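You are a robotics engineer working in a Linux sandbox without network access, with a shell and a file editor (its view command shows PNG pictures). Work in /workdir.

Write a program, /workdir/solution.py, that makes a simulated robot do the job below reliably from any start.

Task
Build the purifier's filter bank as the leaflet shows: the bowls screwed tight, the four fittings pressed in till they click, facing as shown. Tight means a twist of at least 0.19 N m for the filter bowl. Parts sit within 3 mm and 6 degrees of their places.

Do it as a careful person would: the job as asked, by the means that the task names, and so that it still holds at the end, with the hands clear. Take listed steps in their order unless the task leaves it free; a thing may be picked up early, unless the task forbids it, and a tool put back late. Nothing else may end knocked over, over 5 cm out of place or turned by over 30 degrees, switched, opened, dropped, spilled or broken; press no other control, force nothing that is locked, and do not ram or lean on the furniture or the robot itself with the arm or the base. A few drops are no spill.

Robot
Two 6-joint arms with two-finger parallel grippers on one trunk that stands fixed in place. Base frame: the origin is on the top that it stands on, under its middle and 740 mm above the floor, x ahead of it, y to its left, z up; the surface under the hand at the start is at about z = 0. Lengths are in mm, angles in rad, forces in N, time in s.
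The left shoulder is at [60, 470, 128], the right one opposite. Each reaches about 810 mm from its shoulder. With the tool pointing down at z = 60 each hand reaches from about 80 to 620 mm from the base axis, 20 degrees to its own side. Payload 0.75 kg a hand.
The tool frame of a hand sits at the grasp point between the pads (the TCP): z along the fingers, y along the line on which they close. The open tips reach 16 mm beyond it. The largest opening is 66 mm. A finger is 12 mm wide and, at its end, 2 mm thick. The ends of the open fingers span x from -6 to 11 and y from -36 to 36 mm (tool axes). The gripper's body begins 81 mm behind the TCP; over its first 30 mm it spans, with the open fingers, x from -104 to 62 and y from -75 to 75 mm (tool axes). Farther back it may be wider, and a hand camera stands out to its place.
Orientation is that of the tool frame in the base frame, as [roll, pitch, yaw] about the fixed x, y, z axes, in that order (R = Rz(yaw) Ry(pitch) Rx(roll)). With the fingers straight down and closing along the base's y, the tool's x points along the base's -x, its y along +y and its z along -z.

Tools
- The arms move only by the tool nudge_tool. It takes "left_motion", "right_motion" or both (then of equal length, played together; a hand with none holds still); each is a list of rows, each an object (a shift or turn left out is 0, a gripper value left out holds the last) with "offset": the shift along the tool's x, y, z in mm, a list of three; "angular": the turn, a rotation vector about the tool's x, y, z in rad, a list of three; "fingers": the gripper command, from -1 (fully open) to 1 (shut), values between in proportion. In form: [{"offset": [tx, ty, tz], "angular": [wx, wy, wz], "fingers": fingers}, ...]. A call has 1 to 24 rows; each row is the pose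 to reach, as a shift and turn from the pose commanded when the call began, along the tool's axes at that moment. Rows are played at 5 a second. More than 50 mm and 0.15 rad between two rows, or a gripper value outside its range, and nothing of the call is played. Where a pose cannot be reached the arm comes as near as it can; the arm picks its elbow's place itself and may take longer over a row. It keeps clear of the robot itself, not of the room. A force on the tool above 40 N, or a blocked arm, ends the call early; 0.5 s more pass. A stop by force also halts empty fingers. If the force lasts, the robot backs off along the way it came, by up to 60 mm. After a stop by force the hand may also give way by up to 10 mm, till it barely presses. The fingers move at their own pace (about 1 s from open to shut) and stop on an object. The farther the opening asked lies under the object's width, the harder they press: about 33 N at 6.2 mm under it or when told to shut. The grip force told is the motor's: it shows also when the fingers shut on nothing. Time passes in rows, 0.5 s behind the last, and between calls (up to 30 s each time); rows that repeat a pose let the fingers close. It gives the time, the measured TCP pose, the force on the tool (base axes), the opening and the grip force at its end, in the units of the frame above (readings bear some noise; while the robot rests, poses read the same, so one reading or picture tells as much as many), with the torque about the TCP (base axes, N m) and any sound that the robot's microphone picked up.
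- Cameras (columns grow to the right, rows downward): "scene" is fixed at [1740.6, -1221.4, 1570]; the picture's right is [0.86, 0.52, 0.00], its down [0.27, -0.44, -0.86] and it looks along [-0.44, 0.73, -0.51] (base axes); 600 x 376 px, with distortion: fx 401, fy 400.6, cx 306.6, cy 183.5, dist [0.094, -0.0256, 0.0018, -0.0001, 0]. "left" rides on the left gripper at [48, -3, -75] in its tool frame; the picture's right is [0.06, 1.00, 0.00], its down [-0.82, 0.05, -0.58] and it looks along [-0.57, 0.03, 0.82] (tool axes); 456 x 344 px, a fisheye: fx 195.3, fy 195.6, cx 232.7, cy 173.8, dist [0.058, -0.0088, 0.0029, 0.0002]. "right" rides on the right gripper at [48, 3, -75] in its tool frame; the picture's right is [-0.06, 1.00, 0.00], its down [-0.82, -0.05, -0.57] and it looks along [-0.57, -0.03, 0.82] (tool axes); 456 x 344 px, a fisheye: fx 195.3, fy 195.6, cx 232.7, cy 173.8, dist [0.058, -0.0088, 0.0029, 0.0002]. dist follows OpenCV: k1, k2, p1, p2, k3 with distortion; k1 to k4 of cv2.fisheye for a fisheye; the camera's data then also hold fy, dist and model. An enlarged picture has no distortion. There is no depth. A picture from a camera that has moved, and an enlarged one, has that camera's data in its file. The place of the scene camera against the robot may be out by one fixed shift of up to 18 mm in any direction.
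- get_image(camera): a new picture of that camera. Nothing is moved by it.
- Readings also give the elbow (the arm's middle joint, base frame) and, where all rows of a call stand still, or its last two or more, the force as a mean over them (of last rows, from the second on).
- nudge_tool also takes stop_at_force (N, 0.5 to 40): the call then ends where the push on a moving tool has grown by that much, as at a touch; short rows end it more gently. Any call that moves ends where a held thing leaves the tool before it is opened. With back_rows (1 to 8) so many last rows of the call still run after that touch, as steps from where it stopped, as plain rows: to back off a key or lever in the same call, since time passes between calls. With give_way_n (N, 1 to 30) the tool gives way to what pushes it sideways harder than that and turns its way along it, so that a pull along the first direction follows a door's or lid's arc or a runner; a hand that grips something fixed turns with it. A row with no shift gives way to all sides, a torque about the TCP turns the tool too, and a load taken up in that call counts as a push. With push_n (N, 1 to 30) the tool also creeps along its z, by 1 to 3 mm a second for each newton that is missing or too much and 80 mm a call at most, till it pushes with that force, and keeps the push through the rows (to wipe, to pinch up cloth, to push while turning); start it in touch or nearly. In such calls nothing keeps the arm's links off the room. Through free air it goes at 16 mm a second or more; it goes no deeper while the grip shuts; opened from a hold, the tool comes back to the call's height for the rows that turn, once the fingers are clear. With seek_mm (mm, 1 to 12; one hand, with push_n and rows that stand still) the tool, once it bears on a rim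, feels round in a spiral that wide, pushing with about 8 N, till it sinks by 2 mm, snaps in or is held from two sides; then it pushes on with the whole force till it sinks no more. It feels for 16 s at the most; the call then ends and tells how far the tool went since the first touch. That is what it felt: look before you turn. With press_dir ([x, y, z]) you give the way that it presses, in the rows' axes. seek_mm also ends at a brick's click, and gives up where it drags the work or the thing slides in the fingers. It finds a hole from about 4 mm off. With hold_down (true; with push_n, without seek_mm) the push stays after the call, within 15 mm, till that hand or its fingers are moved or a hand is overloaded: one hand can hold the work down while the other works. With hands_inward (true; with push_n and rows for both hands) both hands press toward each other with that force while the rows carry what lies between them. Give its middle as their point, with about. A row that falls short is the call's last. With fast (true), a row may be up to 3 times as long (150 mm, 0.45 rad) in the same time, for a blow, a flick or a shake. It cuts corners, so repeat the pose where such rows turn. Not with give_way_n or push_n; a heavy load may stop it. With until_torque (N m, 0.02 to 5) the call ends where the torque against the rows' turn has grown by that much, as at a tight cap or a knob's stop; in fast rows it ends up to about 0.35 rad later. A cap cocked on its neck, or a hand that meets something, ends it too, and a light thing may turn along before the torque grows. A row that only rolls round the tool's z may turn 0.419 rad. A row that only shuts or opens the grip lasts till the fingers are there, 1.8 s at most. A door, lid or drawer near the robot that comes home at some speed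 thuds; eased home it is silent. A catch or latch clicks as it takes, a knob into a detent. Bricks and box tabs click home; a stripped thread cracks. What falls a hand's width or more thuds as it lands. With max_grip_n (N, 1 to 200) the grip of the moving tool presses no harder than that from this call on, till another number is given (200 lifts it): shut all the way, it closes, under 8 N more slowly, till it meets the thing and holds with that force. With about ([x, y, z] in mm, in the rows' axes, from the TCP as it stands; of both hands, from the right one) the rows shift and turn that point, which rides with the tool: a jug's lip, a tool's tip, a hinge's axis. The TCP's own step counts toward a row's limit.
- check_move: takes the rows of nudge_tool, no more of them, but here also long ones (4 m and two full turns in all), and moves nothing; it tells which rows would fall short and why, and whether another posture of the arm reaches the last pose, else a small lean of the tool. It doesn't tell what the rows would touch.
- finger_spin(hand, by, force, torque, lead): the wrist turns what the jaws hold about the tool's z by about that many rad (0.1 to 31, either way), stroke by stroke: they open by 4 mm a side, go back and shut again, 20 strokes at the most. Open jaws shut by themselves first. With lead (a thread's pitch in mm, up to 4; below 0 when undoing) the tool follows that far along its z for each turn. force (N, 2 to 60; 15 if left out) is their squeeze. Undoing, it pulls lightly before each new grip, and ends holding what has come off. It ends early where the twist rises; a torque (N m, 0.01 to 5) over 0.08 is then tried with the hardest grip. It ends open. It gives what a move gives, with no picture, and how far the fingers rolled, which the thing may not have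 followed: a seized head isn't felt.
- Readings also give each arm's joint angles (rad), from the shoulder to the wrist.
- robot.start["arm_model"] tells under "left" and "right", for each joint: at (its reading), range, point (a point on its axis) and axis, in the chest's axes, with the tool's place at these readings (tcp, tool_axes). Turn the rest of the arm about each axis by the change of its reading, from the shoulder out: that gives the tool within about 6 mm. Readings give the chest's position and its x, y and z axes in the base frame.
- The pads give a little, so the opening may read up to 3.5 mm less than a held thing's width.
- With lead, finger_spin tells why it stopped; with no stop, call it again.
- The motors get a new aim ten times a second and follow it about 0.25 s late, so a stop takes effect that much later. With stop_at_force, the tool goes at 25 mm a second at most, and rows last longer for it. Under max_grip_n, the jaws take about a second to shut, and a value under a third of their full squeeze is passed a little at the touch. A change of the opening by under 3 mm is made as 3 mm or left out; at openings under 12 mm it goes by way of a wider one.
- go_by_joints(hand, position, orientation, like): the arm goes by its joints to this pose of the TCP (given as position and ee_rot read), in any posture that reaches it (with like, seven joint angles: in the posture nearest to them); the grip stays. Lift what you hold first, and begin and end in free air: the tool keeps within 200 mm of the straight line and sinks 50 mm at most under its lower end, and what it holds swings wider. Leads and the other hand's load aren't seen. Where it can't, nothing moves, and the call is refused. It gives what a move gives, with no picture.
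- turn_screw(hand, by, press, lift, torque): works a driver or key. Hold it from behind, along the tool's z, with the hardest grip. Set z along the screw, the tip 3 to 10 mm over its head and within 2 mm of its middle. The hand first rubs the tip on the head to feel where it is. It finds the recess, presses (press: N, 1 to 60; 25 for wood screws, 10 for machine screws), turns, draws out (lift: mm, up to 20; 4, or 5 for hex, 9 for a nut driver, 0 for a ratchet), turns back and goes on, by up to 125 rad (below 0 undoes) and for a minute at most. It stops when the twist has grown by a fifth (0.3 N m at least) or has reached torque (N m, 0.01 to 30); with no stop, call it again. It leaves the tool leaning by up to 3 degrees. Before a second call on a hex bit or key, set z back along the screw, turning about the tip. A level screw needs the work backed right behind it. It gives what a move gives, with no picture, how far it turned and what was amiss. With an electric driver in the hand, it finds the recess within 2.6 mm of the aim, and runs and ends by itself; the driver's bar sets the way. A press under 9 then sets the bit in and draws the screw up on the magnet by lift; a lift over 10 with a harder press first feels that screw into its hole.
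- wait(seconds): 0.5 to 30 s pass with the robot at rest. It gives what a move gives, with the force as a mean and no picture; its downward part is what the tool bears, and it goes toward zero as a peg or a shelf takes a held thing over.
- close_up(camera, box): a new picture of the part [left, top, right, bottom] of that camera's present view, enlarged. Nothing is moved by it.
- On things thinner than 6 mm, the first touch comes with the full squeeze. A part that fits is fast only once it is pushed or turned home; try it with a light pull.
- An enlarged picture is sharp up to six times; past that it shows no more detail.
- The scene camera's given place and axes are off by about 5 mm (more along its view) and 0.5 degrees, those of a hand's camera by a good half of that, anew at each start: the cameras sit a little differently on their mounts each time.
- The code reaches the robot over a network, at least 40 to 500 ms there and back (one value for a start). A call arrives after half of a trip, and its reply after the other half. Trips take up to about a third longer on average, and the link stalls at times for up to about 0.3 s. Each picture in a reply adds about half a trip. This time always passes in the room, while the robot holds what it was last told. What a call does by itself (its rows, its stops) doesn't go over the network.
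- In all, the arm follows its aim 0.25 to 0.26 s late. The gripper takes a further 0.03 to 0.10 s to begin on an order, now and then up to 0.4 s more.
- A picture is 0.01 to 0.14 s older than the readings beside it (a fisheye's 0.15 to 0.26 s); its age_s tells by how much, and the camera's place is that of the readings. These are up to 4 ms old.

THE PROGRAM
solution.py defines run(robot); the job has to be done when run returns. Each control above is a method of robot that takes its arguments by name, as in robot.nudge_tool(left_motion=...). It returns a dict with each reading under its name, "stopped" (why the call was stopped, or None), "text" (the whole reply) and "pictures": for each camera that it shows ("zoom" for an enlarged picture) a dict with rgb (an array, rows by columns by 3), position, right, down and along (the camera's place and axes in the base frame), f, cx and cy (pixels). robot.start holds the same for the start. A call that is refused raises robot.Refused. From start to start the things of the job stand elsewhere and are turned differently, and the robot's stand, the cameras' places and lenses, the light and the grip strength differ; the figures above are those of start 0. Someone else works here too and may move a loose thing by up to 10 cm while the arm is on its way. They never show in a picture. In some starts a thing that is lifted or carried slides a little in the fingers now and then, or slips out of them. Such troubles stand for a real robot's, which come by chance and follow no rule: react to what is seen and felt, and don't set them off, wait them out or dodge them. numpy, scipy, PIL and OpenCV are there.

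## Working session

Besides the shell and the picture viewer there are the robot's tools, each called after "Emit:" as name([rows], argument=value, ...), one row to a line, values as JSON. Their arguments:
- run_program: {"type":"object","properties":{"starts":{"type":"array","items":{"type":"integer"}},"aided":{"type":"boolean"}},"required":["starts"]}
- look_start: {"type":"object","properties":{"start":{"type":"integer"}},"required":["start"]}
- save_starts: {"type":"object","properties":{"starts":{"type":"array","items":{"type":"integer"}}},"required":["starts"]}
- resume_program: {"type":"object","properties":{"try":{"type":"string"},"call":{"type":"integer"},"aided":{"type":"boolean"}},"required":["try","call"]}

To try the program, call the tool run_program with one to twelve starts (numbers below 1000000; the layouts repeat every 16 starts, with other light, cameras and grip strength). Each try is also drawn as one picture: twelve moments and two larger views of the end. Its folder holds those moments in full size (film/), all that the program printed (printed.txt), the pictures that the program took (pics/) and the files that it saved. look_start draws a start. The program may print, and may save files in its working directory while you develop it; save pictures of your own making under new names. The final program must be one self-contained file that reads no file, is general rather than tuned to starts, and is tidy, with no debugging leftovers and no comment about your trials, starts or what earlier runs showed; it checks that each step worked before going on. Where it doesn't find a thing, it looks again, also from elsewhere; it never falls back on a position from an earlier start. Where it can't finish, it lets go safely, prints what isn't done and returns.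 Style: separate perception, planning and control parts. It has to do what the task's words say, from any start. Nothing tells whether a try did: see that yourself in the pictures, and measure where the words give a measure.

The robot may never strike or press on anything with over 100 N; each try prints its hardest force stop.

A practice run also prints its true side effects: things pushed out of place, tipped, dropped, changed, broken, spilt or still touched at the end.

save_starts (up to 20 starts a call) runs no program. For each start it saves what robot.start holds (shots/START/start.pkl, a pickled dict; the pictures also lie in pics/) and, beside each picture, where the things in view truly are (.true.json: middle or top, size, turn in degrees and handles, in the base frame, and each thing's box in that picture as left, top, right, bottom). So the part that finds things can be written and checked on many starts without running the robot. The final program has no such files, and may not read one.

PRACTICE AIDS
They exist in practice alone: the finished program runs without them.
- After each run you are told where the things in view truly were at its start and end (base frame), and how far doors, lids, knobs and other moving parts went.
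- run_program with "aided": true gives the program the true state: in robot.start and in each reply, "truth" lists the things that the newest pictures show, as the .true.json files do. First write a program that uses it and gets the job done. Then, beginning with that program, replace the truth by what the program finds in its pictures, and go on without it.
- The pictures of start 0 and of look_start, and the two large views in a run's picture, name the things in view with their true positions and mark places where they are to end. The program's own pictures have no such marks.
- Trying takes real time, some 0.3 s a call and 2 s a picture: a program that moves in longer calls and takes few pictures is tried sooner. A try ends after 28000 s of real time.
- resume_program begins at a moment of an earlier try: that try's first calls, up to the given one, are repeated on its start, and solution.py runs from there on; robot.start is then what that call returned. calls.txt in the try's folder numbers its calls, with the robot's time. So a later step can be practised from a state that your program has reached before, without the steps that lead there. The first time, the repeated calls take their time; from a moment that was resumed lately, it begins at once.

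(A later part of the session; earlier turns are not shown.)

```bash
cd /workdir; cat src/70_scout* src/80_skills*
```

```text
# ======================================================================================
# Skills: getting about and looking
# ======================================================================================

# The views of the head from which an arm is calibrated: distance, heading, lean and roll.
CALIBRATION_VIEWS = [(230, 0.5, 0.15, 0.2), (190, 0.7, 0.55, 0.0), (190, 0.0, 0.75, 0.6),
                     (130, -0.3, 0.3, -0.3), (130, -0.1, 0.1, 0.9), (130, 0.6, 0.3, -0.6)]
SPARE_VIEWS = [(250, 0.0, 0.3, 0.0), (200, 0.4, 0.4, 0.5), (160, 0.2, 0.5, -0.4), (160, 0.3, 0.2, 0.4)]
HEAD_GUESS = upright((460, 0, 0))
HEAD_CORNERS = [(x, y, COLLAR_TOP) for x in (-55, 60) for y in (-135, 135)]
USUAL_CAST = np.array([0.0, 0.0, -0.02])   # the tint of the head's white for which the colours are told apart
TRAY_PLACES = [(400, 260), (560, 260), (560, 450), (400, 470)]
SEARCH_PLACES = [(x, y, 0) for x in (330, 470, 610) for y in range(-600, 601, 200)]


class Scout:
    """Takes the hands to where they have to be, and looks through their cameras."""

    def __init__(self, world, arms):
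        self.world, self.arms = world, arms
        self.planner, self.tracker = Planner(world, arms), Tracker(world)

    # -- getting about -------------------------------------------------------------------

    def transfer(self, arm, goal, opening=None):
        arm.follow(self.planner.path(arm, goal, opening or 0), rest=2, opening=opening)
        if not arm.in_step:
            arm.travel(goal)

    def park(self, arm):
        if np.linalg.norm(arm.tool.p - parking(arm).p) > 40:
            self.transfer(arm, parking(arm))

    def go(self, arm, goal, opening=None):
        """Takes one hand to a pose, with the other one out of its way."""
        self.park(self.planner.other(arm))
        self.transfer(arm, goal, opening)

    def go_to_see(self, arm, target, *way):
        """Points a hand at a target, if there is room for that."""
        tool = viewpoint(arm, target, *way)
        if self.planner.room().clearance(arm, tool, FULL_OPENING, load=arm.load) < 7:
            return False
        with suppress(Trouble):
            self.go(arm, tool, None if arm.load else FULL_OPENING)
            return True
        return False

    # -- the first look round ------------------------------------------------------------

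    def calibrate(self):
        """Finds the head, and from several views of it the errors of both arms."""
        sightings = []
        for arm in self.arms:
            arm.travel(Pose((350, arm.sign * 430, 300), tool_axes(0, 0.1)))
        for arm in self.arms:
            casts = []
            for way in CALIBRATION_VIEWS + SPARE_VIEWS:
                if len(casts) < len(CALIBRATION_VIEWS):
                    self.sight_head(arm, way, sightings, casts)
            if len(casts) < 4:
                raise Trouble(f"the {arm.side} hand does not find the filter head")
            arm.cast = np.median(casts, axis=0) - USUAL_CAST
            note('cast', arm.side, (100 * arm.cast).round())  #dev
            arm.move(Pose((350, arm.sign * 330, 280), tool_axes(-arm.sign * 0.4, 0.2)))

    def sight_head(self, arm, way, sightings, casts):
        """Adds what one more view of the head tells about an arm and its camera."""
        head = self.world.head or HEAD_GUESS
        arm.move(viewpoint(arm, head.at(Z * COLLAR_TOP), *way), rest=2)
        view = arm.look(head.at(HEAD_CORNERS), 15 if casts else 45)
        body, fit = uncertain(HEAD.shape, head, 4, 4, 4, 0.02, 0.02, 0.02), Fit()
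        if len(casts) >= 2:
            fit = fit_body(view, body, (), (14, 10, 6, 4, 3))
        if not is_met(fit, 0.55):
            body, fit = find_head(view) or (body, fit)
        if is_met(fit, 0.5):
            sightings.append(Sighting.of(arm.model, view.q, view, body, fit))
            casts.append(colour_cast(view, body.pose))
            guess = self.world.head or upright(body.pose.p * [1, 1, 0], body.pose.yaw)
            self.world.head = calibrate([other.model for other in self.arms], sightings, guess)[0]
            note('calib', arm.side, fit.count, round(fit.share, 2), self.world.head.p, round(self.world.head.yaw / DEG, 1))  #dev

    def survey(self):
        """Looks at the leaflet and over both trays."""
        views = {}
        for arm in self.arms:
            tools = [Pose((420, arm.sign * 330, 300), tool_axes(-arm.sign * 1.9, 0.55))]
            tools += [viewpoint(arm, np.array([x, arm.sign * y, 0.0]), 290) for x, y in TRAY_PLACES]
            views[arm] = [self.wide_view(arm, tool) for tool in tools]
            arm.move(parking(arm), speed=Arm.FAST)
        self.tracker.find_leaflet([view for arm in self.arms for view in views[arm][:2]])
        for lean in (0.4, 0.7):
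            if not self.world.leaflet:
                tools = [Pose((480, arm.sign * 280, 320), tool_axes(-arm.sign * 2.1, lean)) for arm in self.arms]
                self.tracker.find_leaflet([self.wide_view(arm, tool) for arm, tool in zip(self.arms, tools)])
        if not self.world.leaflet:
            raise Trouble("the leaflet is not found, so the arms cannot keep clear of it")
        for arm, kinds in zip(self.arms, TRAYS):
            parts = [part for part in self.world.parts if part.kind in kinds]
            area = np.sort([[260, arm.sign * 100], [700, arm.sign * 620]], axis=0)
            self.tracker.find_parts(views[arm], parts, area)
            self.tracker.find_tray(views[arm], area + [[100, 100], [-80, -100]])
        self.tracker.note_holders()

    @staticmethod
    def wide_view(arm, tool):
        arm.move(tool, speed=230, rest=2)
        return arm.look()

    # -- looking again -------------------------------------------------------------------

    def hunt(self, part):
        """Searches for a missing part, beginning where it is likely to be."""
        near = np.array([470, 330 if part.kind in TRAYS[0] else -400, 0]) if part.near is None else part.near
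        places = sorted(SEARCH_PLACES, key=lambda place: np.linalg.norm((place - near)[:2]))
        phantoms = []   # things that a search took for the part, and a close look did not
        if not self.search_seat(part, near) and not any(
                self.search_table(part, place, phantoms) for place in np.array([near * [1, 1, 0], *places], float)):
            raise Hopeless(f"the {part.kind.name} is not found")

    def search_seat(self, part, near):
        """Whether a missing part sits on a seat over which it was lost."""
        world, kind = self.world, part.kind
        seat = world.seat_under(near, 30)
        if seat not in (PORTS if kind.clicks else SOCKETS) or world.part_on(seat, kind):
            return False
        part.pose, part.seat = upright((*seat, LOOSE if kind is BOWL or kind.clicks else kind.home), kind.facing or 0.0), seat
        if not self.look_round(self.arms[int(seat[1] < 0)], part, True):
            world.lose(part, near)
        return bool(part.pose)

    def search_table(self, part, place, phantoms):
        """Whether a missing part is found round a place, and stands up to a close look."""
        arm, views, near = self.arms[int(place[1] < 0)], [], part.near
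        for way in ((-0.3, 0.2, 0.0), (0.5, 0.2, 0.5), (0.1, 0.1, 0.0), (0.8, 0.4, 0.0)):
            if len(views) < 2 and self.go_to_see(arm, place, 270, *way):
                views.append(arm.look())
        fixtures = Room([Body(HEAD.shape, self.world.head), Body(LEAFLET.shape, self.world.leaflet)])
        for _ in range(4 if views else 0):
            if not self.tracker.find_stray(views, part, [place[:2] - 130, place[:2] + 130], phantoms):
                break
            if (fixtures.distances(part.pose.at(part.kind.shape.skin)).min() > -4
                    and self.make_out(arm, part) and self.look_round(arm, part)):
                return True
            phantoms.append(self.world.body_of(part))
            self.world.lose(part, near)
        return False

    def make_out(self, arm, part):
        """Whether a close look from one of two sides finds a part near where a search has put it."""
        middle, reach = part.pose.at(part.kind.middle), part.kind.height / 2 + part.kind.radius + 12
        sides = (other for other, heading in product((arm, self.planner.other(arm)), (0.6, -0.4, 0.1))
                 if self.go_to_see(other, middle, 110 + part.kind.height / 2, heading, 0.15))
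        return any(self.tracker.make_out(other.look(circle(middle, Z, reach, 12), 6), part) for other in islice(sides, 2))

    def see_head(self, arm, seat=(0, 0)):
        """The head's pose as an arm sees it round a seat."""
        near = np.clip([(seat[0] + x, seat[1] + y, COLLAR_TOP) for x in (-85, 85) for y in (-95, 95)],
                       (-55, -140, 0), (65, 140, COLLAR_TOP))
        pose = self.tracker.follow_head(arm.look(self.world.head.at(near), 6), arm.load)
        pose = pose or self.tracker.follow_head(arm.look(), arm.load)
        if not pose:
            raise HeadLost("the filter head is not where it was")
        return pose

    def refind_head(self):
        """Looks for the head from above, first where it was and then all over."""
        for arm, way in product(self.arms, SPARE_VIEWS[:2]):
            if self.go_to_see(arm, self.world.head.at(Z * 90), *way):
                view = arm.look(self.world.head.at(HEAD_CORNERS), 45)
                if self.tracker.follow_head(view, arm.load):
                    return
                old, found = self.world.head, find_head(view)
                self.world.head = upright(found[0].pose.p * [1, 1, 0], found[0].pose.yaw) if found else old
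                if found and self.tracker.follow_head(view, arm.load):
                    return
                self.world.head = old
        raise Hopeless("the filter head is not found")

    def see_part(self, arm, part, anywhere=False):
        """Whether a part is where it is believed to be. The belief is refined if so."""
        head = self.see_head(arm, part.seat) if part.seat else None
        pose = self.world.pose_of(part)
        skin = pose.at(part.kind.shape.skin)
        if part.seat and part.kind.facing is not None:
            skin = np.vstack([skin, circle(pose.at(Z * 30), Z, 22, 8)])
        rises = np.array([part.kind.home, part.kind.entries[0]]) - pose.p[2] if anywhere else (-5, 5)
        view = arm.look(np.vstack([skin + Z * rise for rise in rises]), 14)
        return self.tracker.follow_seated(view, head, part, anywhere) if part.seat else self.tracker.follow_loose(view, part)

    def look_round(self, arm, part, anywhere=False):
        """Whether a part is where it is believed to be, as seen from one of several sides."""
        on_tube, looks = part.kind is SEAL and bool(part.seat), 0
        middle = self.world.head.at((*part.seat, 85)) if on_tube else self.world.pose_of(part).at(part.kind.middle)
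        for other, heading in product((arm, self.planner.other(arm)), (0.0, 0.7, -0.5)):
            if looks < 3 and self.go_to_see(other, middle, 110 + part.kind.height / 2, heading, 0.15):
                looks += 1
                if self.see_part(other, part, anywhere or on_tube):
                    return True
        return False

    def examine(self, arm, part):
        return self.see_part(arm, part) or self.look_round(arm, part)

    def confirm(self, arm, part):
        """Makes sure that a part is where it is believed to be."""
        if not self.examine(arm, part):
            self.world.lose(part, self.world.pose_of(part).at(part.kind.middle))
            raise Trouble(f"the {part.kind.name} is not where it should be")

    def watch(self, arm, part):
        """Makes sure that a hand on its way to a part sees it, and much as it was."""
        before = part.pose
        if not self.see_part(arm, part):
            self.confirm(arm, part)
            raise Trouble(f"the {part.kind.name} was hard to see")
        if np.linalg.norm(before.twist_to(part.pose)[3:]) > 14 * DEG:
            raise Trouble(f"the {part.kind.name} has turned")

    def check_load(self, arm):
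        """Sees how the held part lies in the hand."""
        load = arm.load
        seen = self.tracker.follow_load(arm.look((arm.tool @ load.hold).at(load.part.kind.shape.skin), 12), load)
        if not seen and not arm.grips(load.width):
            arm.load = None
            self.world.lose(load.part, arm.tool.p)
            raise Trouble(f"the {load.part.kind.name} has slipped out")
# ======================================================================================
# Skills: handling
# ======================================================================================

NEAR = 30.0          # how far a hand stands back for its last look before a grasp


def close_in(arm, tool, short):
    """From where the fingers are just clear of a part, goes on till some way short of a grasp."""
    arm.settle(backed(tool, NEAR), backed(tool, NEAR).p, 2.0)
    arm.move(backed(tool, short), speed=70, rest=2)


def is_engaged(kind, z):
    """Whether a part whose foot is at some height over its seat may hold fast enough to lift the head."""
    return kind is not BOWL and z < kind.entries[-1] - 2


class Descent:
    """Takes a part down the upright over a seat. Heights and offsets are those of the part's foot."""

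    STEP = 15.0
    FIRM = 6.0       # how much more force than made a part slide shows that it goes no farther
    STRAIN = 27.0    # the reading in N that keeps well short of a stop by force, at which the arm backs off

    def __init__(self, scout, arm, load, seat, pose):
        self.scout, self.arm, self.load, self.seat, self.kind = scout, arm, load, seat, load.part.kind
        self.place = upright((*seat, 0), (scout.world.head.inverse() @ pose).yaw)
        self.frame, self.aside, self.stopped = scout.world.head @ self.place, np.zeros(3), False

    def look(self):
        """Sees the head and the load anew, but not a clear bowl with a cartridge showing through it."""
        if self.arm.load and (self.kind is not BOWL or self.foot[2] > CARTRIDGE_TOP):
            self.scout.check_load(self.arm)
        self.frame = self.scout.see_head(self.arm, self.seat) @ self.place

    def tool(self, z, aside=(0, 0, 0)):
        return self.frame @ Pose(np.add(Z * z, aside)) @ self.load.hold.inverse()

    @property
    def point(self):
        return self.arm.tool.at(self.load.hold.p)

    @property
    def foot(self):
        return self.frame.local(self.point)

    @property
    def strained(self):
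        return self.arm.reading("wrist_force")[2] > self.STRAIN

    def line_up(self, entry):
        """Brings the foot close over the place at which it enters."""
        self.arm.move(self.tool(entry + HOVER - 3), speed=60, rest=2)
        self.look()
        for z in (7, 4, 3, 3):
            self.arm.move(self.tool(entry + z), speed=40)
            note('  hover', z, self.foot - Z * entry)  #dev
            if z < 7 and np.linalg.norm(self.foot[:2]) < 0.7:
< truncated lines 288-354 >
...)
        return False


class Screwing:
    """Screws a bowl down stroke by stroke. The hand presses on it all the while, which keeps the
    loose head from turning along till the bowl is well tight. Twists are in N m."""

    PRESS = 9.0
    FREE_RUN = 800 * DEG   # how far a bowl surely turns before it meets its seat
    RISING, TIGHT = 0.17, 0.38
    PAD_MOMENT = 0.33      # the most that the pads bear across the bowl, which a leaning wrist feels too

    def __init__(self, scout, part, arm, grasp, first, last):
        self.scout, self.part, self.arm, self.grasp, self.first, self.last = scout, part, arm, grasp, first, last
        self.head, self.yaw = scout.world.head, first
        self.doubt = self.PAD_MOMENT * np.tan(lean_of(grasp.tool))

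    @property
    def height(self):
        return max(THREAD_START - PITCH * self.part.turned / (2 * np.pi), BOWL.home)

    def tool(self, yaw, sink=0.0):
        return self.head @ upright((*self.part.seat, self.height - sink), yaw) @ self.grasp.tool

    def swing(self, yaw, sink=0.0):
        """The poses by which the hand goes round to a yaw."""
        yaws, self.yaw = np.linspace(self.yaw, yaw, int(abs(yaw - self.yaw) / 0.13) + 2)[1:], yaw
        return [self.tool(step, sink) for step in yaws]

    def take_hold(self):
        arm = self.arm
        arm.follow([arm.model.readings(tool) for tool in self.swing(self.first)], rest=2)
        self.head = self.scout.see_head(arm, self.part.seat)
        arm.settle(self.tool(self.first), self.tool(self.first).p, 1.0)
        arm.grip(0)
        if not arm.grips(self.grasp.width):
            raise Trouble("the filter bowl is not between the fingers")

    def stroke(self):
        """Turns on for one stroke, by small steps near the seat. Tells whether the bowl is tight,
        as shown by the twist or by the head, which begins to turn along."""
        arm, part, head_yaws = self.arm, self.part, []
        log = []  #dev
        while self.yaw > self.last + 0.01:
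            free = 0.0 if arm.twist > self.RISING + self.doubt else self.FREE_RUN - part.turned
            step = min(np.clip(free, 5 * DEG, 37 * DEG), self.yaw - self.last)
            part.turned += step
            arm.press(self.swing(self.yaw - step, 1.0), arm.tool.p, self.PRESS)
            log.append(round(arm.twist, 2))  #dev
            if not arm.grips(self.grasp.width):
                raise Trouble("the filter bowl has slipped from the fingers")
            twist = arm.twist
            head_yaws = head_yaws + [self.scout.see_head(arm, part.seat).yaw] if twist > self.RISING else []
            if twist > self.TIGHT + self.doubt or head_yaws and wrap(head_yaws[0] - head_yaws[-1]) > 2.5 * DEG:
                note('  tight', round(part.turned / DEG), log, np.array(head_yaws) / DEG)  #dev
                return True
        note('  turned', round(part.turned / DEG), log, arm.opening, 'head', self.scout.world.head.p[:2], round(self.scout.world.head.yaw / DEG, 1))  #dev
        return False

    def run(self):
        """Tells whether the bowl got tight."""
        arm, part, tight = self.arm, self.part, False
        self.scout.go(arm, backed(self.tool(self.first)), FULL_OPENING)
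        self.head = self.scout.see_head(arm, part.seat)
        arm.move(backed(self.tool(self.first), NEAR), speed=70)
        close_in(arm, self.tool(self.first), 0)
        while not tight and part.turned < 2 * self.FREE_RUN:
            self.take_hold()
            tight = self.stroke()
            part.pose = upright((*part.seat, self.height))
            arm.relax()
            arm.grip(FULL_OPENING)
        arm.move(backed(arm.tool), speed=80, rest=2, free=False)
        return tight


class Fitter:
    """Picks parts up, puts them in place, tightens bowls and slides the head."""

    def __init__(self, scout):
        self.scout, self.world, self.planner = scout, scout.world, scout.planner

    def carry(self, move):
        """Takes a part to its target. One that is on its target's seat already is only set right there."""
        arm, part, source = move.arm, move.part, self.planner.stand_of(move.part)
        stays = part.centred and not part.hangs and source.seat == move.target.seat and is_engaged(part.kind, move.pose.p[2])
        self.take(move, source)
        if stays:
            stand, pose = self.planner.landing(arm, [move.target]) or (move.target, move.target.poses[0])
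            descent = Descent(self.scout, arm, arm.load, stand.seat, pose)
            descent.look()
            self.leave_on_seat(descent, stand)
        else:
            arm.move(arm.tool.shifted(Z * source.rise), speed=60, rest=2, free=False)
            self.scout.check_load(arm)
            self.deliver(arm, move.target)

    def take(self, move, stand):
        arm, part, grasp = move.arm, move.part, move.grasp
        self.world.set(part, move.pose, part.seat)

        def tool():
            return self.world.pose_of(part) @ grasp.tool

        part.misses += (tool().shifted(-move.pose.at(part.kind.middle)),)
        self.scout.go(arm, backed(tool()), opened(grasp.width, stand))
        self.scout.watch(arm, part)
        arm.move(backed(tool(), NEAR), speed=70, rest=2)
        self.scout.watch(arm, part)
        close_in(arm, tool(), 3)
        arm.settle(tool(), tool().p, 1.2)
        note('  at grasp', tool().twist_to(arm.tool)[:3])  #dev
        arm.grip(0)
        note('  gripped', arm.opening, arm.reading('finger_force'), tool().twist_to(arm.tool)[:3])  #dev
        if not arm.grips(grasp.width):
            arm.grip(opened(grasp.width, stand))
            raise Trouble(f"the {part.kind.name} is not between the fingers")
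        part.misses, hold = (), arm.tool.inverse() @ self.world.pose_of(part)
        middle = hold.at(grasp.tool.p)
        squared = turn_vector(turn_between(hold.R @ grasp.tool.R[:, 1], Y))
        arm.load = Load(part, hold.turned_about(middle, squared).shifted(-middle * Y), grasp.width)
        self.world.lose(part, arm.tool.p)

    def deliver(self, arm, target):
        """Puts an arm's load on a target, or on a station if it is held so that it cannot get there."""
        part = arm.load.part
        landing = self.planner.landing(arm, [target]) or self.planner.landing(arm, self.planner.stations(part))
        if not landing:
            self.lay_down(arm)
            raise Trouble(f"the {part.kind.name} was held askew")
        stand, pose = landing
        self.scout.go(arm, pose.shifted(Z * stand.rise) @ arm.load.hold.inverse())
        if stand.seat:
            descent = Descent(self.scout, arm, arm.load, stand.seat, pose)
            descent.look()
            if part.kind is SEAL:
                descent.line_up(TUBE_TOP)
            for entry in part.kind.entries if part.kind is not SEAL else ():
                descent.thread(entry)
            self.leave_on_seat(descent, stand)
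        else:
            self.scout.check_load(arm)
            arm.move(*[pose.shifted(Z * z) @ arm.load.hold.inverse() for z in (20, 6)], speed=50)
            arm.move(pose.shifted(-2.5 * Z) @ arm.load.hold.inverse(), speed=25, free=False)
            self.let_go(arm, stand, pose)
            self.scout.confirm(arm, part)

    def leave_on_seat(self, descent, stand):
        """Takes a part down as far as it goes in the hand, lets go, and checks where it is."""
        arm, kind, part, home = descent.arm, descent.kind, descent.load.part, False
        if kind is SEAL:
            descent.slide(PERCH, 0.0, 5.0)
        elif kind is BOWL or kind.clicks and not stand.final:
            descent.lower(LOOSE - 1)
        elif kind.clicks:
            if kind.facing is not None:
                descent.face()
            home = part.clicked = descent.push(kind.home, kind.push)
        else:
            home = descent.push(kind.home, kind.push) and arm.grips(descent.load.width) and stand.final
        self.let_go(arm, stand, self.world.head @ descent.place.shifted(Z * (kind.home if home else descent.foot[2])))
        if home:
            self.scout.examine(arm, part)
            part.accept(2.5)
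        else:
            self.scout.confirm(arm, part)

    def push_down(self, move):
        """Takes a seal down its tube, by its rim or with the fingertips on it."""
        arm, part, kind, width = move.arm, move.part, move.part.kind, move.grasp.width
        descent, z = Descent(self.scout, arm, Load(part, move.grasp.tool.inverse(), width), part.seat, move.pose), part.pose.p[2]
        by_rim = move.grasp in SEAL_SLIDES
        self.scout.go(arm, descent.tool(TUBE_TOP + HOVER + 4), width + 8 * by_rim)
        descent.look()
        descent.line_up(z + 7 * by_rim)
        if by_rim:
            self.grip_squarely(descent, z)
            descent.slide(SLID, 6.0, 22.0)
        else:
            descent.push(kind.home, kind.push)
        part.pose = descent.place.shifted(Z * max(descent.foot[2], kind.home))
        arm.relax()
        arm.grip(width + 2.5)
        arm.move(*clear_of(kind, arm.tool), speed=80, rest=2, free=False)
        self.scout.confirm(arm, part)
        part.accept(1.3)

    def grip_squarely(self, descent, z):
        """Grips a seal on its tube, and sets it level if it is wedged askew. About the jaws' line
        the hand turns to or from a pose that leans more; across it, only well above the collar."""
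        arm, load, tool = descent.arm, descent.load, descent.tool(z)
        middle, jaws = descent.frame.at(Z * z + SEAL.middle), tool.R[:, 1]
        slant = turn_vector(turn_between(Z, self.world.pose_of(load.part).axis))
        slant *= np.linalg.norm(slant) > 5 * DEG
        pitch = slant @ jaws
        first = tool.turned_about(middle, jaws * min(pitch, 0) + (slant - pitch * jaws) * (z > COLLAR_TOP + 8))
        second = tool.turned_about(middle, jaws * min(-pitch, 0))
        arm.move(first, speed=30)
        arm.settle(first, middle, 0.9)
        arm.grip(0)
        note('  gripped', arm.opening, descent.foot - Z * z, 'slant', round(pitch / DEG), round(np.linalg.norm(slant) / DEG))  #dev
        if slant.any():
            arm.move(second, speed=40, free=False)
            load.hold = second.inverse() @ descent.frame @ Pose(Z * z)

    def let_go(self, arm, stand, pose):
        load = arm.load
        arm.relax()
        arm.grip(opened(load.width, stand))
        arm.load = None
        self.world.set(load.part, pose, stand.seat)
        arm.move(*clear_of(load.part.kind, arm.tool), speed=80, rest=2, free=False)

    def lay_down(self, arm):
        """Lowers a load just as it is held onto the nearest free spot, and lets go."""
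        load, spots = arm.load, self.planner.free_spots(self.planner.room())
        spot = min(spots, key=lambda spot: np.linalg.norm(spot - arm.tool.p) + np.linalg.norm(spot - arm.kinematics.shoulder))
        tool = within_reach(arm, load.part.kind.laid((arm.tool @ load.hold).R, spot) @ load.hold.inverse())
        points, _ = hand_points(round(arm.opening))
        tool = tool.shifted(Z * max(0.0, spot[2] + 1 - tool.at(points)[:, 2].min()))
        self.scout.go(arm, tool.shifted(Z * 45))
        arm.move(tool, speed=40, free=False)
        self.let_go(arm, Stand([tool @ load.hold]), tool @ load.hold)
        self.world.lose(load.part, tool.p)

    def drag(self, part):
        """Draws a fallen part away from what keeps the fingers from it."""
        way = self.planner.dragging(part)
        if not way:
            raise Cramped(f"neither hand gets at the {part.kind.name}")
        arm, first, last = way
        note('DRAG', arm.side, first.p, last.p)  #dev
        self.scout.go(arm, backed(first), DRAG_OPENING)
        self.world.lose(part, last.at(Z * TIP_Z))
        arm.move(first, speed=50, free=False)
        arm.press([first.shifted((last.p - first.p) * share) for share in (0, 0, 0, *np.linspace(0, 1, 8))], first.p, 6.0)
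        arm.move(backed(last), speed=60, rest=2, free=False)

    def tighten(self, part):
        stroke = self.planner.stroke(part)
        if not stroke:
            raise Cramped("neither hand can turn the filter bowl")
        note('stroke', stroke[0].side, round(lean_of(stroke[1].tool) / DEG), round((stroke[2] - stroke[3]) / DEG))  #dev
        if not Screwing(self.scout, part, *stroke).run():
            part.turned = 0.0
            self.scout.confirm(stroke[0], part)
            raise Trouble("the filter bowl turns without getting tight")
        self.scout.examine(stroke[0], part)
        part.accept(5.0 if part.turned > Screwing.FREE_RUN else 2.5)

    # -- shifting the head ---------------------------------------------------------------

    def slide_head(self, goal):
        """Slides the head to a pose, with the fingers of both hands astride it."""
        forks = dict(zip(self.scout.arms, self.planner.forks(goal) or ()))
        if not forks:
            raise Hopeless("the hands have no room to slide the filter head")
        note('forks', [(fork.width, fork.tool.p.round(), round(lean_of(fork.tool) / DEG)) for fork in forks.values()])  #dev
        for arm, fork in forks.items():
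            self.scout.transfer(arm, backed(self.world.head @ fork.tool), fork.width)
        for arm, fork in forks.items():
            tool = self.scout.see_head(arm, (0, arm.sign * 80)) @ fork.tool
            arm.move(backed(tool, 30), speed=70)
            arm.settle(backed(tool, 30), tool.p, 1.5)
            arm.move(tool, speed=50)
        ends = {arm: goal @ fork.tool for arm, fork in forks.items()}
        slack = {arm: goal.R[:, 0] * np.clip((end.p - arm.tool.p) @ goal.R[:, 0], -6, 6) for arm, end in ends.items()}
        move_together({arm: end.shifted(slack[arm]) for arm, end in ends.items()}, 40)
        self.world.head = goal
        move_together(ends, 40)
        move_together({arm: backed(end) for arm, end in ends.items()}, 70)
        self.scout.see_head(self.scout.arms[0], (0, 80))

    # -- getting out of trouble ----------------------------------------------------------

    def back_out(self, arm):
        """Takes a hand clear of what it is at, noting a load that has slipped out."""
        load = arm.load
        if load and not arm.grips(load.width):
            self.world.lose(load.part, arm.tool.p)
            arm.load = load = None
        if load:
            kind, pose = load.part.kind, arm.tool @ load.hold
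            foot, seat = self.world.head.local(pose.p), self.world.seat_under(pose.p, 7)
            clear = max(kind.entries) + HOVER if np.all(np.abs(foot[:2]) < (70, 150)) else 40
            if seat and is_engaged(kind, foot[2]):
                self.let_go(arm, Stand([], seat=seat), pose)
            elif foot[2] < clear:
                arm.move(arm.tool.shifted(Z * (clear - foot[2])), speed=50, free=False)
        elif self.planner.room().hand_clearance(arm.tool, arm.opening) < 10 or arm.tool.p[2] < 60:
            if arm.reading("finger_force") > 5:
                arm.grip(arm.opening + 12)
            arm.move(backed(arm.tool), speed=60, free=False)
```

```bash
cd /workdir; sed -n 55,130p src/80_skills.py; cat src/90_job.py
```

```text
        self.look()
        for z in (7, 4, 3, 3):
            self.arm.move(self.tool(entry + z), speed=40)
            note('  hover', z, self.foot - Z * entry)  #dev
            if z < 7 and np.linalg.norm(self.foot[:2]) < 0.7:
                return

    def thread(self, entry):
        """Lowers the part till its foot has passed a height. Where it is held up, it feels round."""
        for attempt in range(4):
            self.line_up(entry)
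            self.arm.move(self.tool(entry - 7), speed=25, free=False)
            for radius in (1.2, 2.2, 3.2, None):
                note('  TRY', self.kind.name, attempt, radius, self.foot - Z * entry, 'F', self.arm.reading('wrist_force'))  #dev
                if self.foot[2] < entry - 2.8:
                    return
                if radius:
                    ring = [*circle(np.zeros(3), Z, radius, 8), np.zeros(3)]
                    self.arm.press([self.tool(entry - 4, aside) for aside in ring], self.point, 2.0)
            self.arm.move(self.tool(entry + HOVER, self.foot * [1, 1, 0]), speed=50, free=False)
        raise Trouble(f"the {self.kind.name} does not go onto its seat")

    def lower(self, z):
        self.arm.move(self.tool(z), speed=50, free=False)
        note('  low', z, self.foot, 'F', self.arm.reading('wrist_force'))  #dev

    def face(self):
        """Turns a fitting in its port till it is seen to face as it should, since the click locks it."""
        for _ in range(4):
            self.lower(self.foot[2])
            self.look()
            note('  face', round(wrap((self.arm.tool @ self.load.hold).yaw - self.frame.yaw) / DEG, 1))  #dev
            if abs(wrap((self.arm.tool @ self.load.hold).yaw - self.frame.yaw)) < 2 * DEG:
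                return
        raise Trouble(f"the {self.kind.name} does not turn in its port")

    def shove(self, goal, force, step=STEP):
        """Presses one step on toward a height. Tells whether the part stuck, and the force by which it lags."""
        start = self.foot[2]
        end = max(start - step, min(goal, start) - 2)
        try:
            self.arm.press([self.tool(z, self.aside) for z in np.linspace(start, end, 4)[1:]], self.point, force)
        except Stopped:
            self.stopped = True
        foot = self.foot
        note('  push', round(force, 1), foot, 'lag', round(foot[2] - end, 1), 'aside', self.aside[:2], 'F', self.arm.reading('wrist_force'), self.arm.opening, self.arm.link.sounds)  #dev
        self.aside = np.clip(self.aside - 0.5 * foot * [1, 1, 0], -4, 4)
        return start - foot[2] < 1.2, self.arm.hardness(self.point) * (foot[2] - end)

    def slide(self, goal, force, most):
        """Takes a tight part down to a height, or till it sticks under the most force that it may get."""
        lag = np.inf
        while self.foot[2] > goal + 1:
            stuck, lag = self.shove(goal, force, self.STEP if lag < 3 else self.STEP / 2)
            if stuck and (force > most - 1 or self.strained or self.stopped):
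                return
            force = np.clip(force + max(lag, 3 if stuck else -3) * (not self.strained), 0, most)

    def push(self, goal, most):
        """Takes the foot down to a height, pressing the harder the more it lags, till it clicks or
        stands up to a firm press. Tells whether it got there."""
        force, enough = 0.0, self.FIRM
        self.arm.link.sounds = ""
        while self.foot[2] > goal - 8:
            stuck, lag = self.shove(goal, force)
            if self.kind.clicks and self.arm.link.sounds:
                return True
            there = self.foot[2] < goal + 2 and not self.kind.clicks
            if stuck and (force > most - 1 or self.stopped or there and (force > enough - 1 or self.strained)):
                return there
            enough = enough if stuck else force + self.FIRM
            force = np.clip(force + max(lag, self.FIRM if stuck else -self.FIRM), 0, most)
        return False


class Screwing:
# ======================================================================================
# The job
# ======================================================================================

# Once the bowls are on, the hand that reaches these fittings on their tray no longer reaches their
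# ports. So they wait loosely in their ports, turned aside, till it is their turn to be fitted.
SET_READY = [(INLET, PORTS[0]), (GAUGE, PORTS[1])]
TURNED_ASIDE = 16 * DEG
ATTEMPTS = 16


class Job:
    """Works through the leaflet's steps, and takes up again what goes wrong."""

    def __init__(self, robot):
        link = Link(robot)
        self.world, self.arms = World(), [Arm(link, "left"), Arm(link, "right")]
        self.scout = Scout(self.world, self.arms)
        self.fitter, self.planner = Fitter(self.scout), self.scout.planner
        self.home = self.working_place = None

    def prepare(self):
        self.scout.calibrate()
        self.scout.survey()
        self.home = self.world.head
        self.persist("finding the parts", self.find_parts)
        self.working_place = self.planner.working_place()

    def build(self):
        self.work_through(SET_READY, final=False)
        self.work_through(STEPS)

    def work_through(self, steps, final=True):
        for kind, seat in steps:
            if not self.world.is_done(kind, seat):
                note('=== STEP', kind.name, seat[1], final)  #dev
                self.planner.least_room = LEAST_ROOM
                self.keep_head_at(self.working_place, 20, 6 * DEG)
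                self.persist(f"fitting the {kind.name}", self.advance, kind, seat, final)

    def persist(self, what, action, *arguments, attempts=ATTEMPTS):
        """Repeats an action till it tells that there is no more to do."""
        for _ in range(attempts):
            try:
                if action(*arguments):
                    return
            except Trouble as trouble:
                print(f"While {what}: {trouble}.")
                self.recover(trouble)
        raise Hopeless(f"{what} does not work out")

    def recover(self, trouble):
        for arm in self.arms:
            with suppress(Trouble):
                self.fitter.back_out(arm)
        if isinstance(trouble, HeadLost):
            self.scout.refind_head()
        if isinstance(trouble, Cramped):
            self.planner.least_room = TIGHT_ROOM
            self.keep_head_at(self.working_place, 6, 2 * DEG)

    def find_parts(self):
        held = [arm.load.part for arm in self.arms if arm.load]
        for part in self.world.parts:
            if not part.pose and part not in held:
                self.scout.hunt(part)
        return True

    def keep_head_at(self, goal, shift, yaw):
        """Slides the head toward or away from the robot, and turns it, if it is too far from a pose."""
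        def slide():
            head = self.world.head
            if abs(head.p[0] - goal.p[0]) < shift and abs(wrap(head.yaw - goal.yaw)) < yaw:
                return True
            note('slide from', head.p, round(head.yaw / DEG, 1), 'to', goal.p, round(goal.yaw / DEG, 1))  #dev
            self.fitter.slide_head(upright((goal.p[0], head.p[1], 0), goal.yaw))
            return False

        with suppress(Hopeless):
            self.persist("sliding the head", slide, attempts=3)

    def advance(self, kind, seat, final):
        """Does the next thing that brings a part of some kind onto a seat."""
        there, yaw = self.world.part_on(seat, kind), None if final else kind.facing + TURNED_ASIDE
        if there and (there.done if final else abs(wrap(there.pose.yaw - yaw)) < 7 * DEG):
            return True
        if there and there.clicked:
            self.scout.look_round(self.arms[int(seat[1] < 0)], there)
            there.accept(2.5)
            return True
        self.find_parts()
        target = self.planner.stand_on(kind, seat, final, yaw)
        holder = next((arm for arm in self.arms if arm.load), None)
        if holder:
            self.fitter.deliver(holder, target)
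        elif there and kind is BOWL and (there.turned or there.pose.p[2] < THREAD_START + 3 and there.pose.axis[2] > np.cos(4.5 * DEG)):
            self.fitter.tighten(there)
        elif there and kind is SEAL and not there.hangs:
            move = self.planner.pushing(there)
            if not move.arm:
                raise Cramped("neither hand can push the seal down")
            note('PUSH', round(move.cost, 1), move.arm.side, 'hd/lean', [round(a / DEG) for t in [move.pose @ move.grasp.tool] for a in (bearing(t.axis), np.arccos(-t.axis[2]))])  #dev
            self.fitter.push_down(move)
        else:
            self.bring([there] if there else [part for part in self.world.parts if part.kind is kind and not part.done], target)
        return False

    def bring(self, parts, target):
        """Takes the handiest of some parts to a stand, or one step nearer to it."""
        parts, move = sorted(parts, key=lambda part: part.fallen), Move(np.inf)
        for part in parts:
            move = min(move, self.planner.route(part, target, move.cost), key=lambda move: move.cost)
        if move.arm:
            note('MOVE', round(move.cost, 1), move.arm.side, move.pose.p.round(), '->', move.target.seat, 'hd/lean', [round(a / DEG) for t in [move.pose @ move.grasp.tool] for a in (bearing(t.axis), np.arccos(-t.axis[2]) * np.sign(-t.R[2, 0]))], 'w', move.grasp.width)  #dev
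            self.fitter.carry(move)
        elif parts[-1].fallen and self.planner.least_room == TIGHT_ROOM:
            self.fitter.drag(parts[-1])
        else:
            raise Cramped(f"there is no way to get the {parts[0].kind.name} to its seat")

    def tidy_up(self):
        """Puts down what is still held, puts the head back where it stood, and takes the hands clear."""
        for arm in self.arms:
            if arm.load:
                with suppress(Trouble):
                    self.fitter.lay_down(arm)
        note('=== STEP', 'tidy')  #dev
        if self.home:
            self.keep_head_at(self.home, 22, 12 * DEG)
        for arm in self.arms:
            with suppress(Trouble):
                self.scout.park(arm)

    def report(self):
        missing = [f"{kind.name} ({'port' if kind.clicks else 'socket'} {(PORTS if kind.clicks else SOCKETS).index(seat) + 1})"
                   for kind, seat in STEPS if not self.world.is_done(kind, seat)]
        print("Not done: " + ", ".join(missing) + "." if missing else "The filter bank is built.")


def run(robot):
    job = Job(robot)
    try:
        job.prepare()
        job.build()
    except (Trouble, Hopeless) as trouble:
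        print(f"Giving up: {trouble}.")
    job.tidy_up()
    job.report()
```

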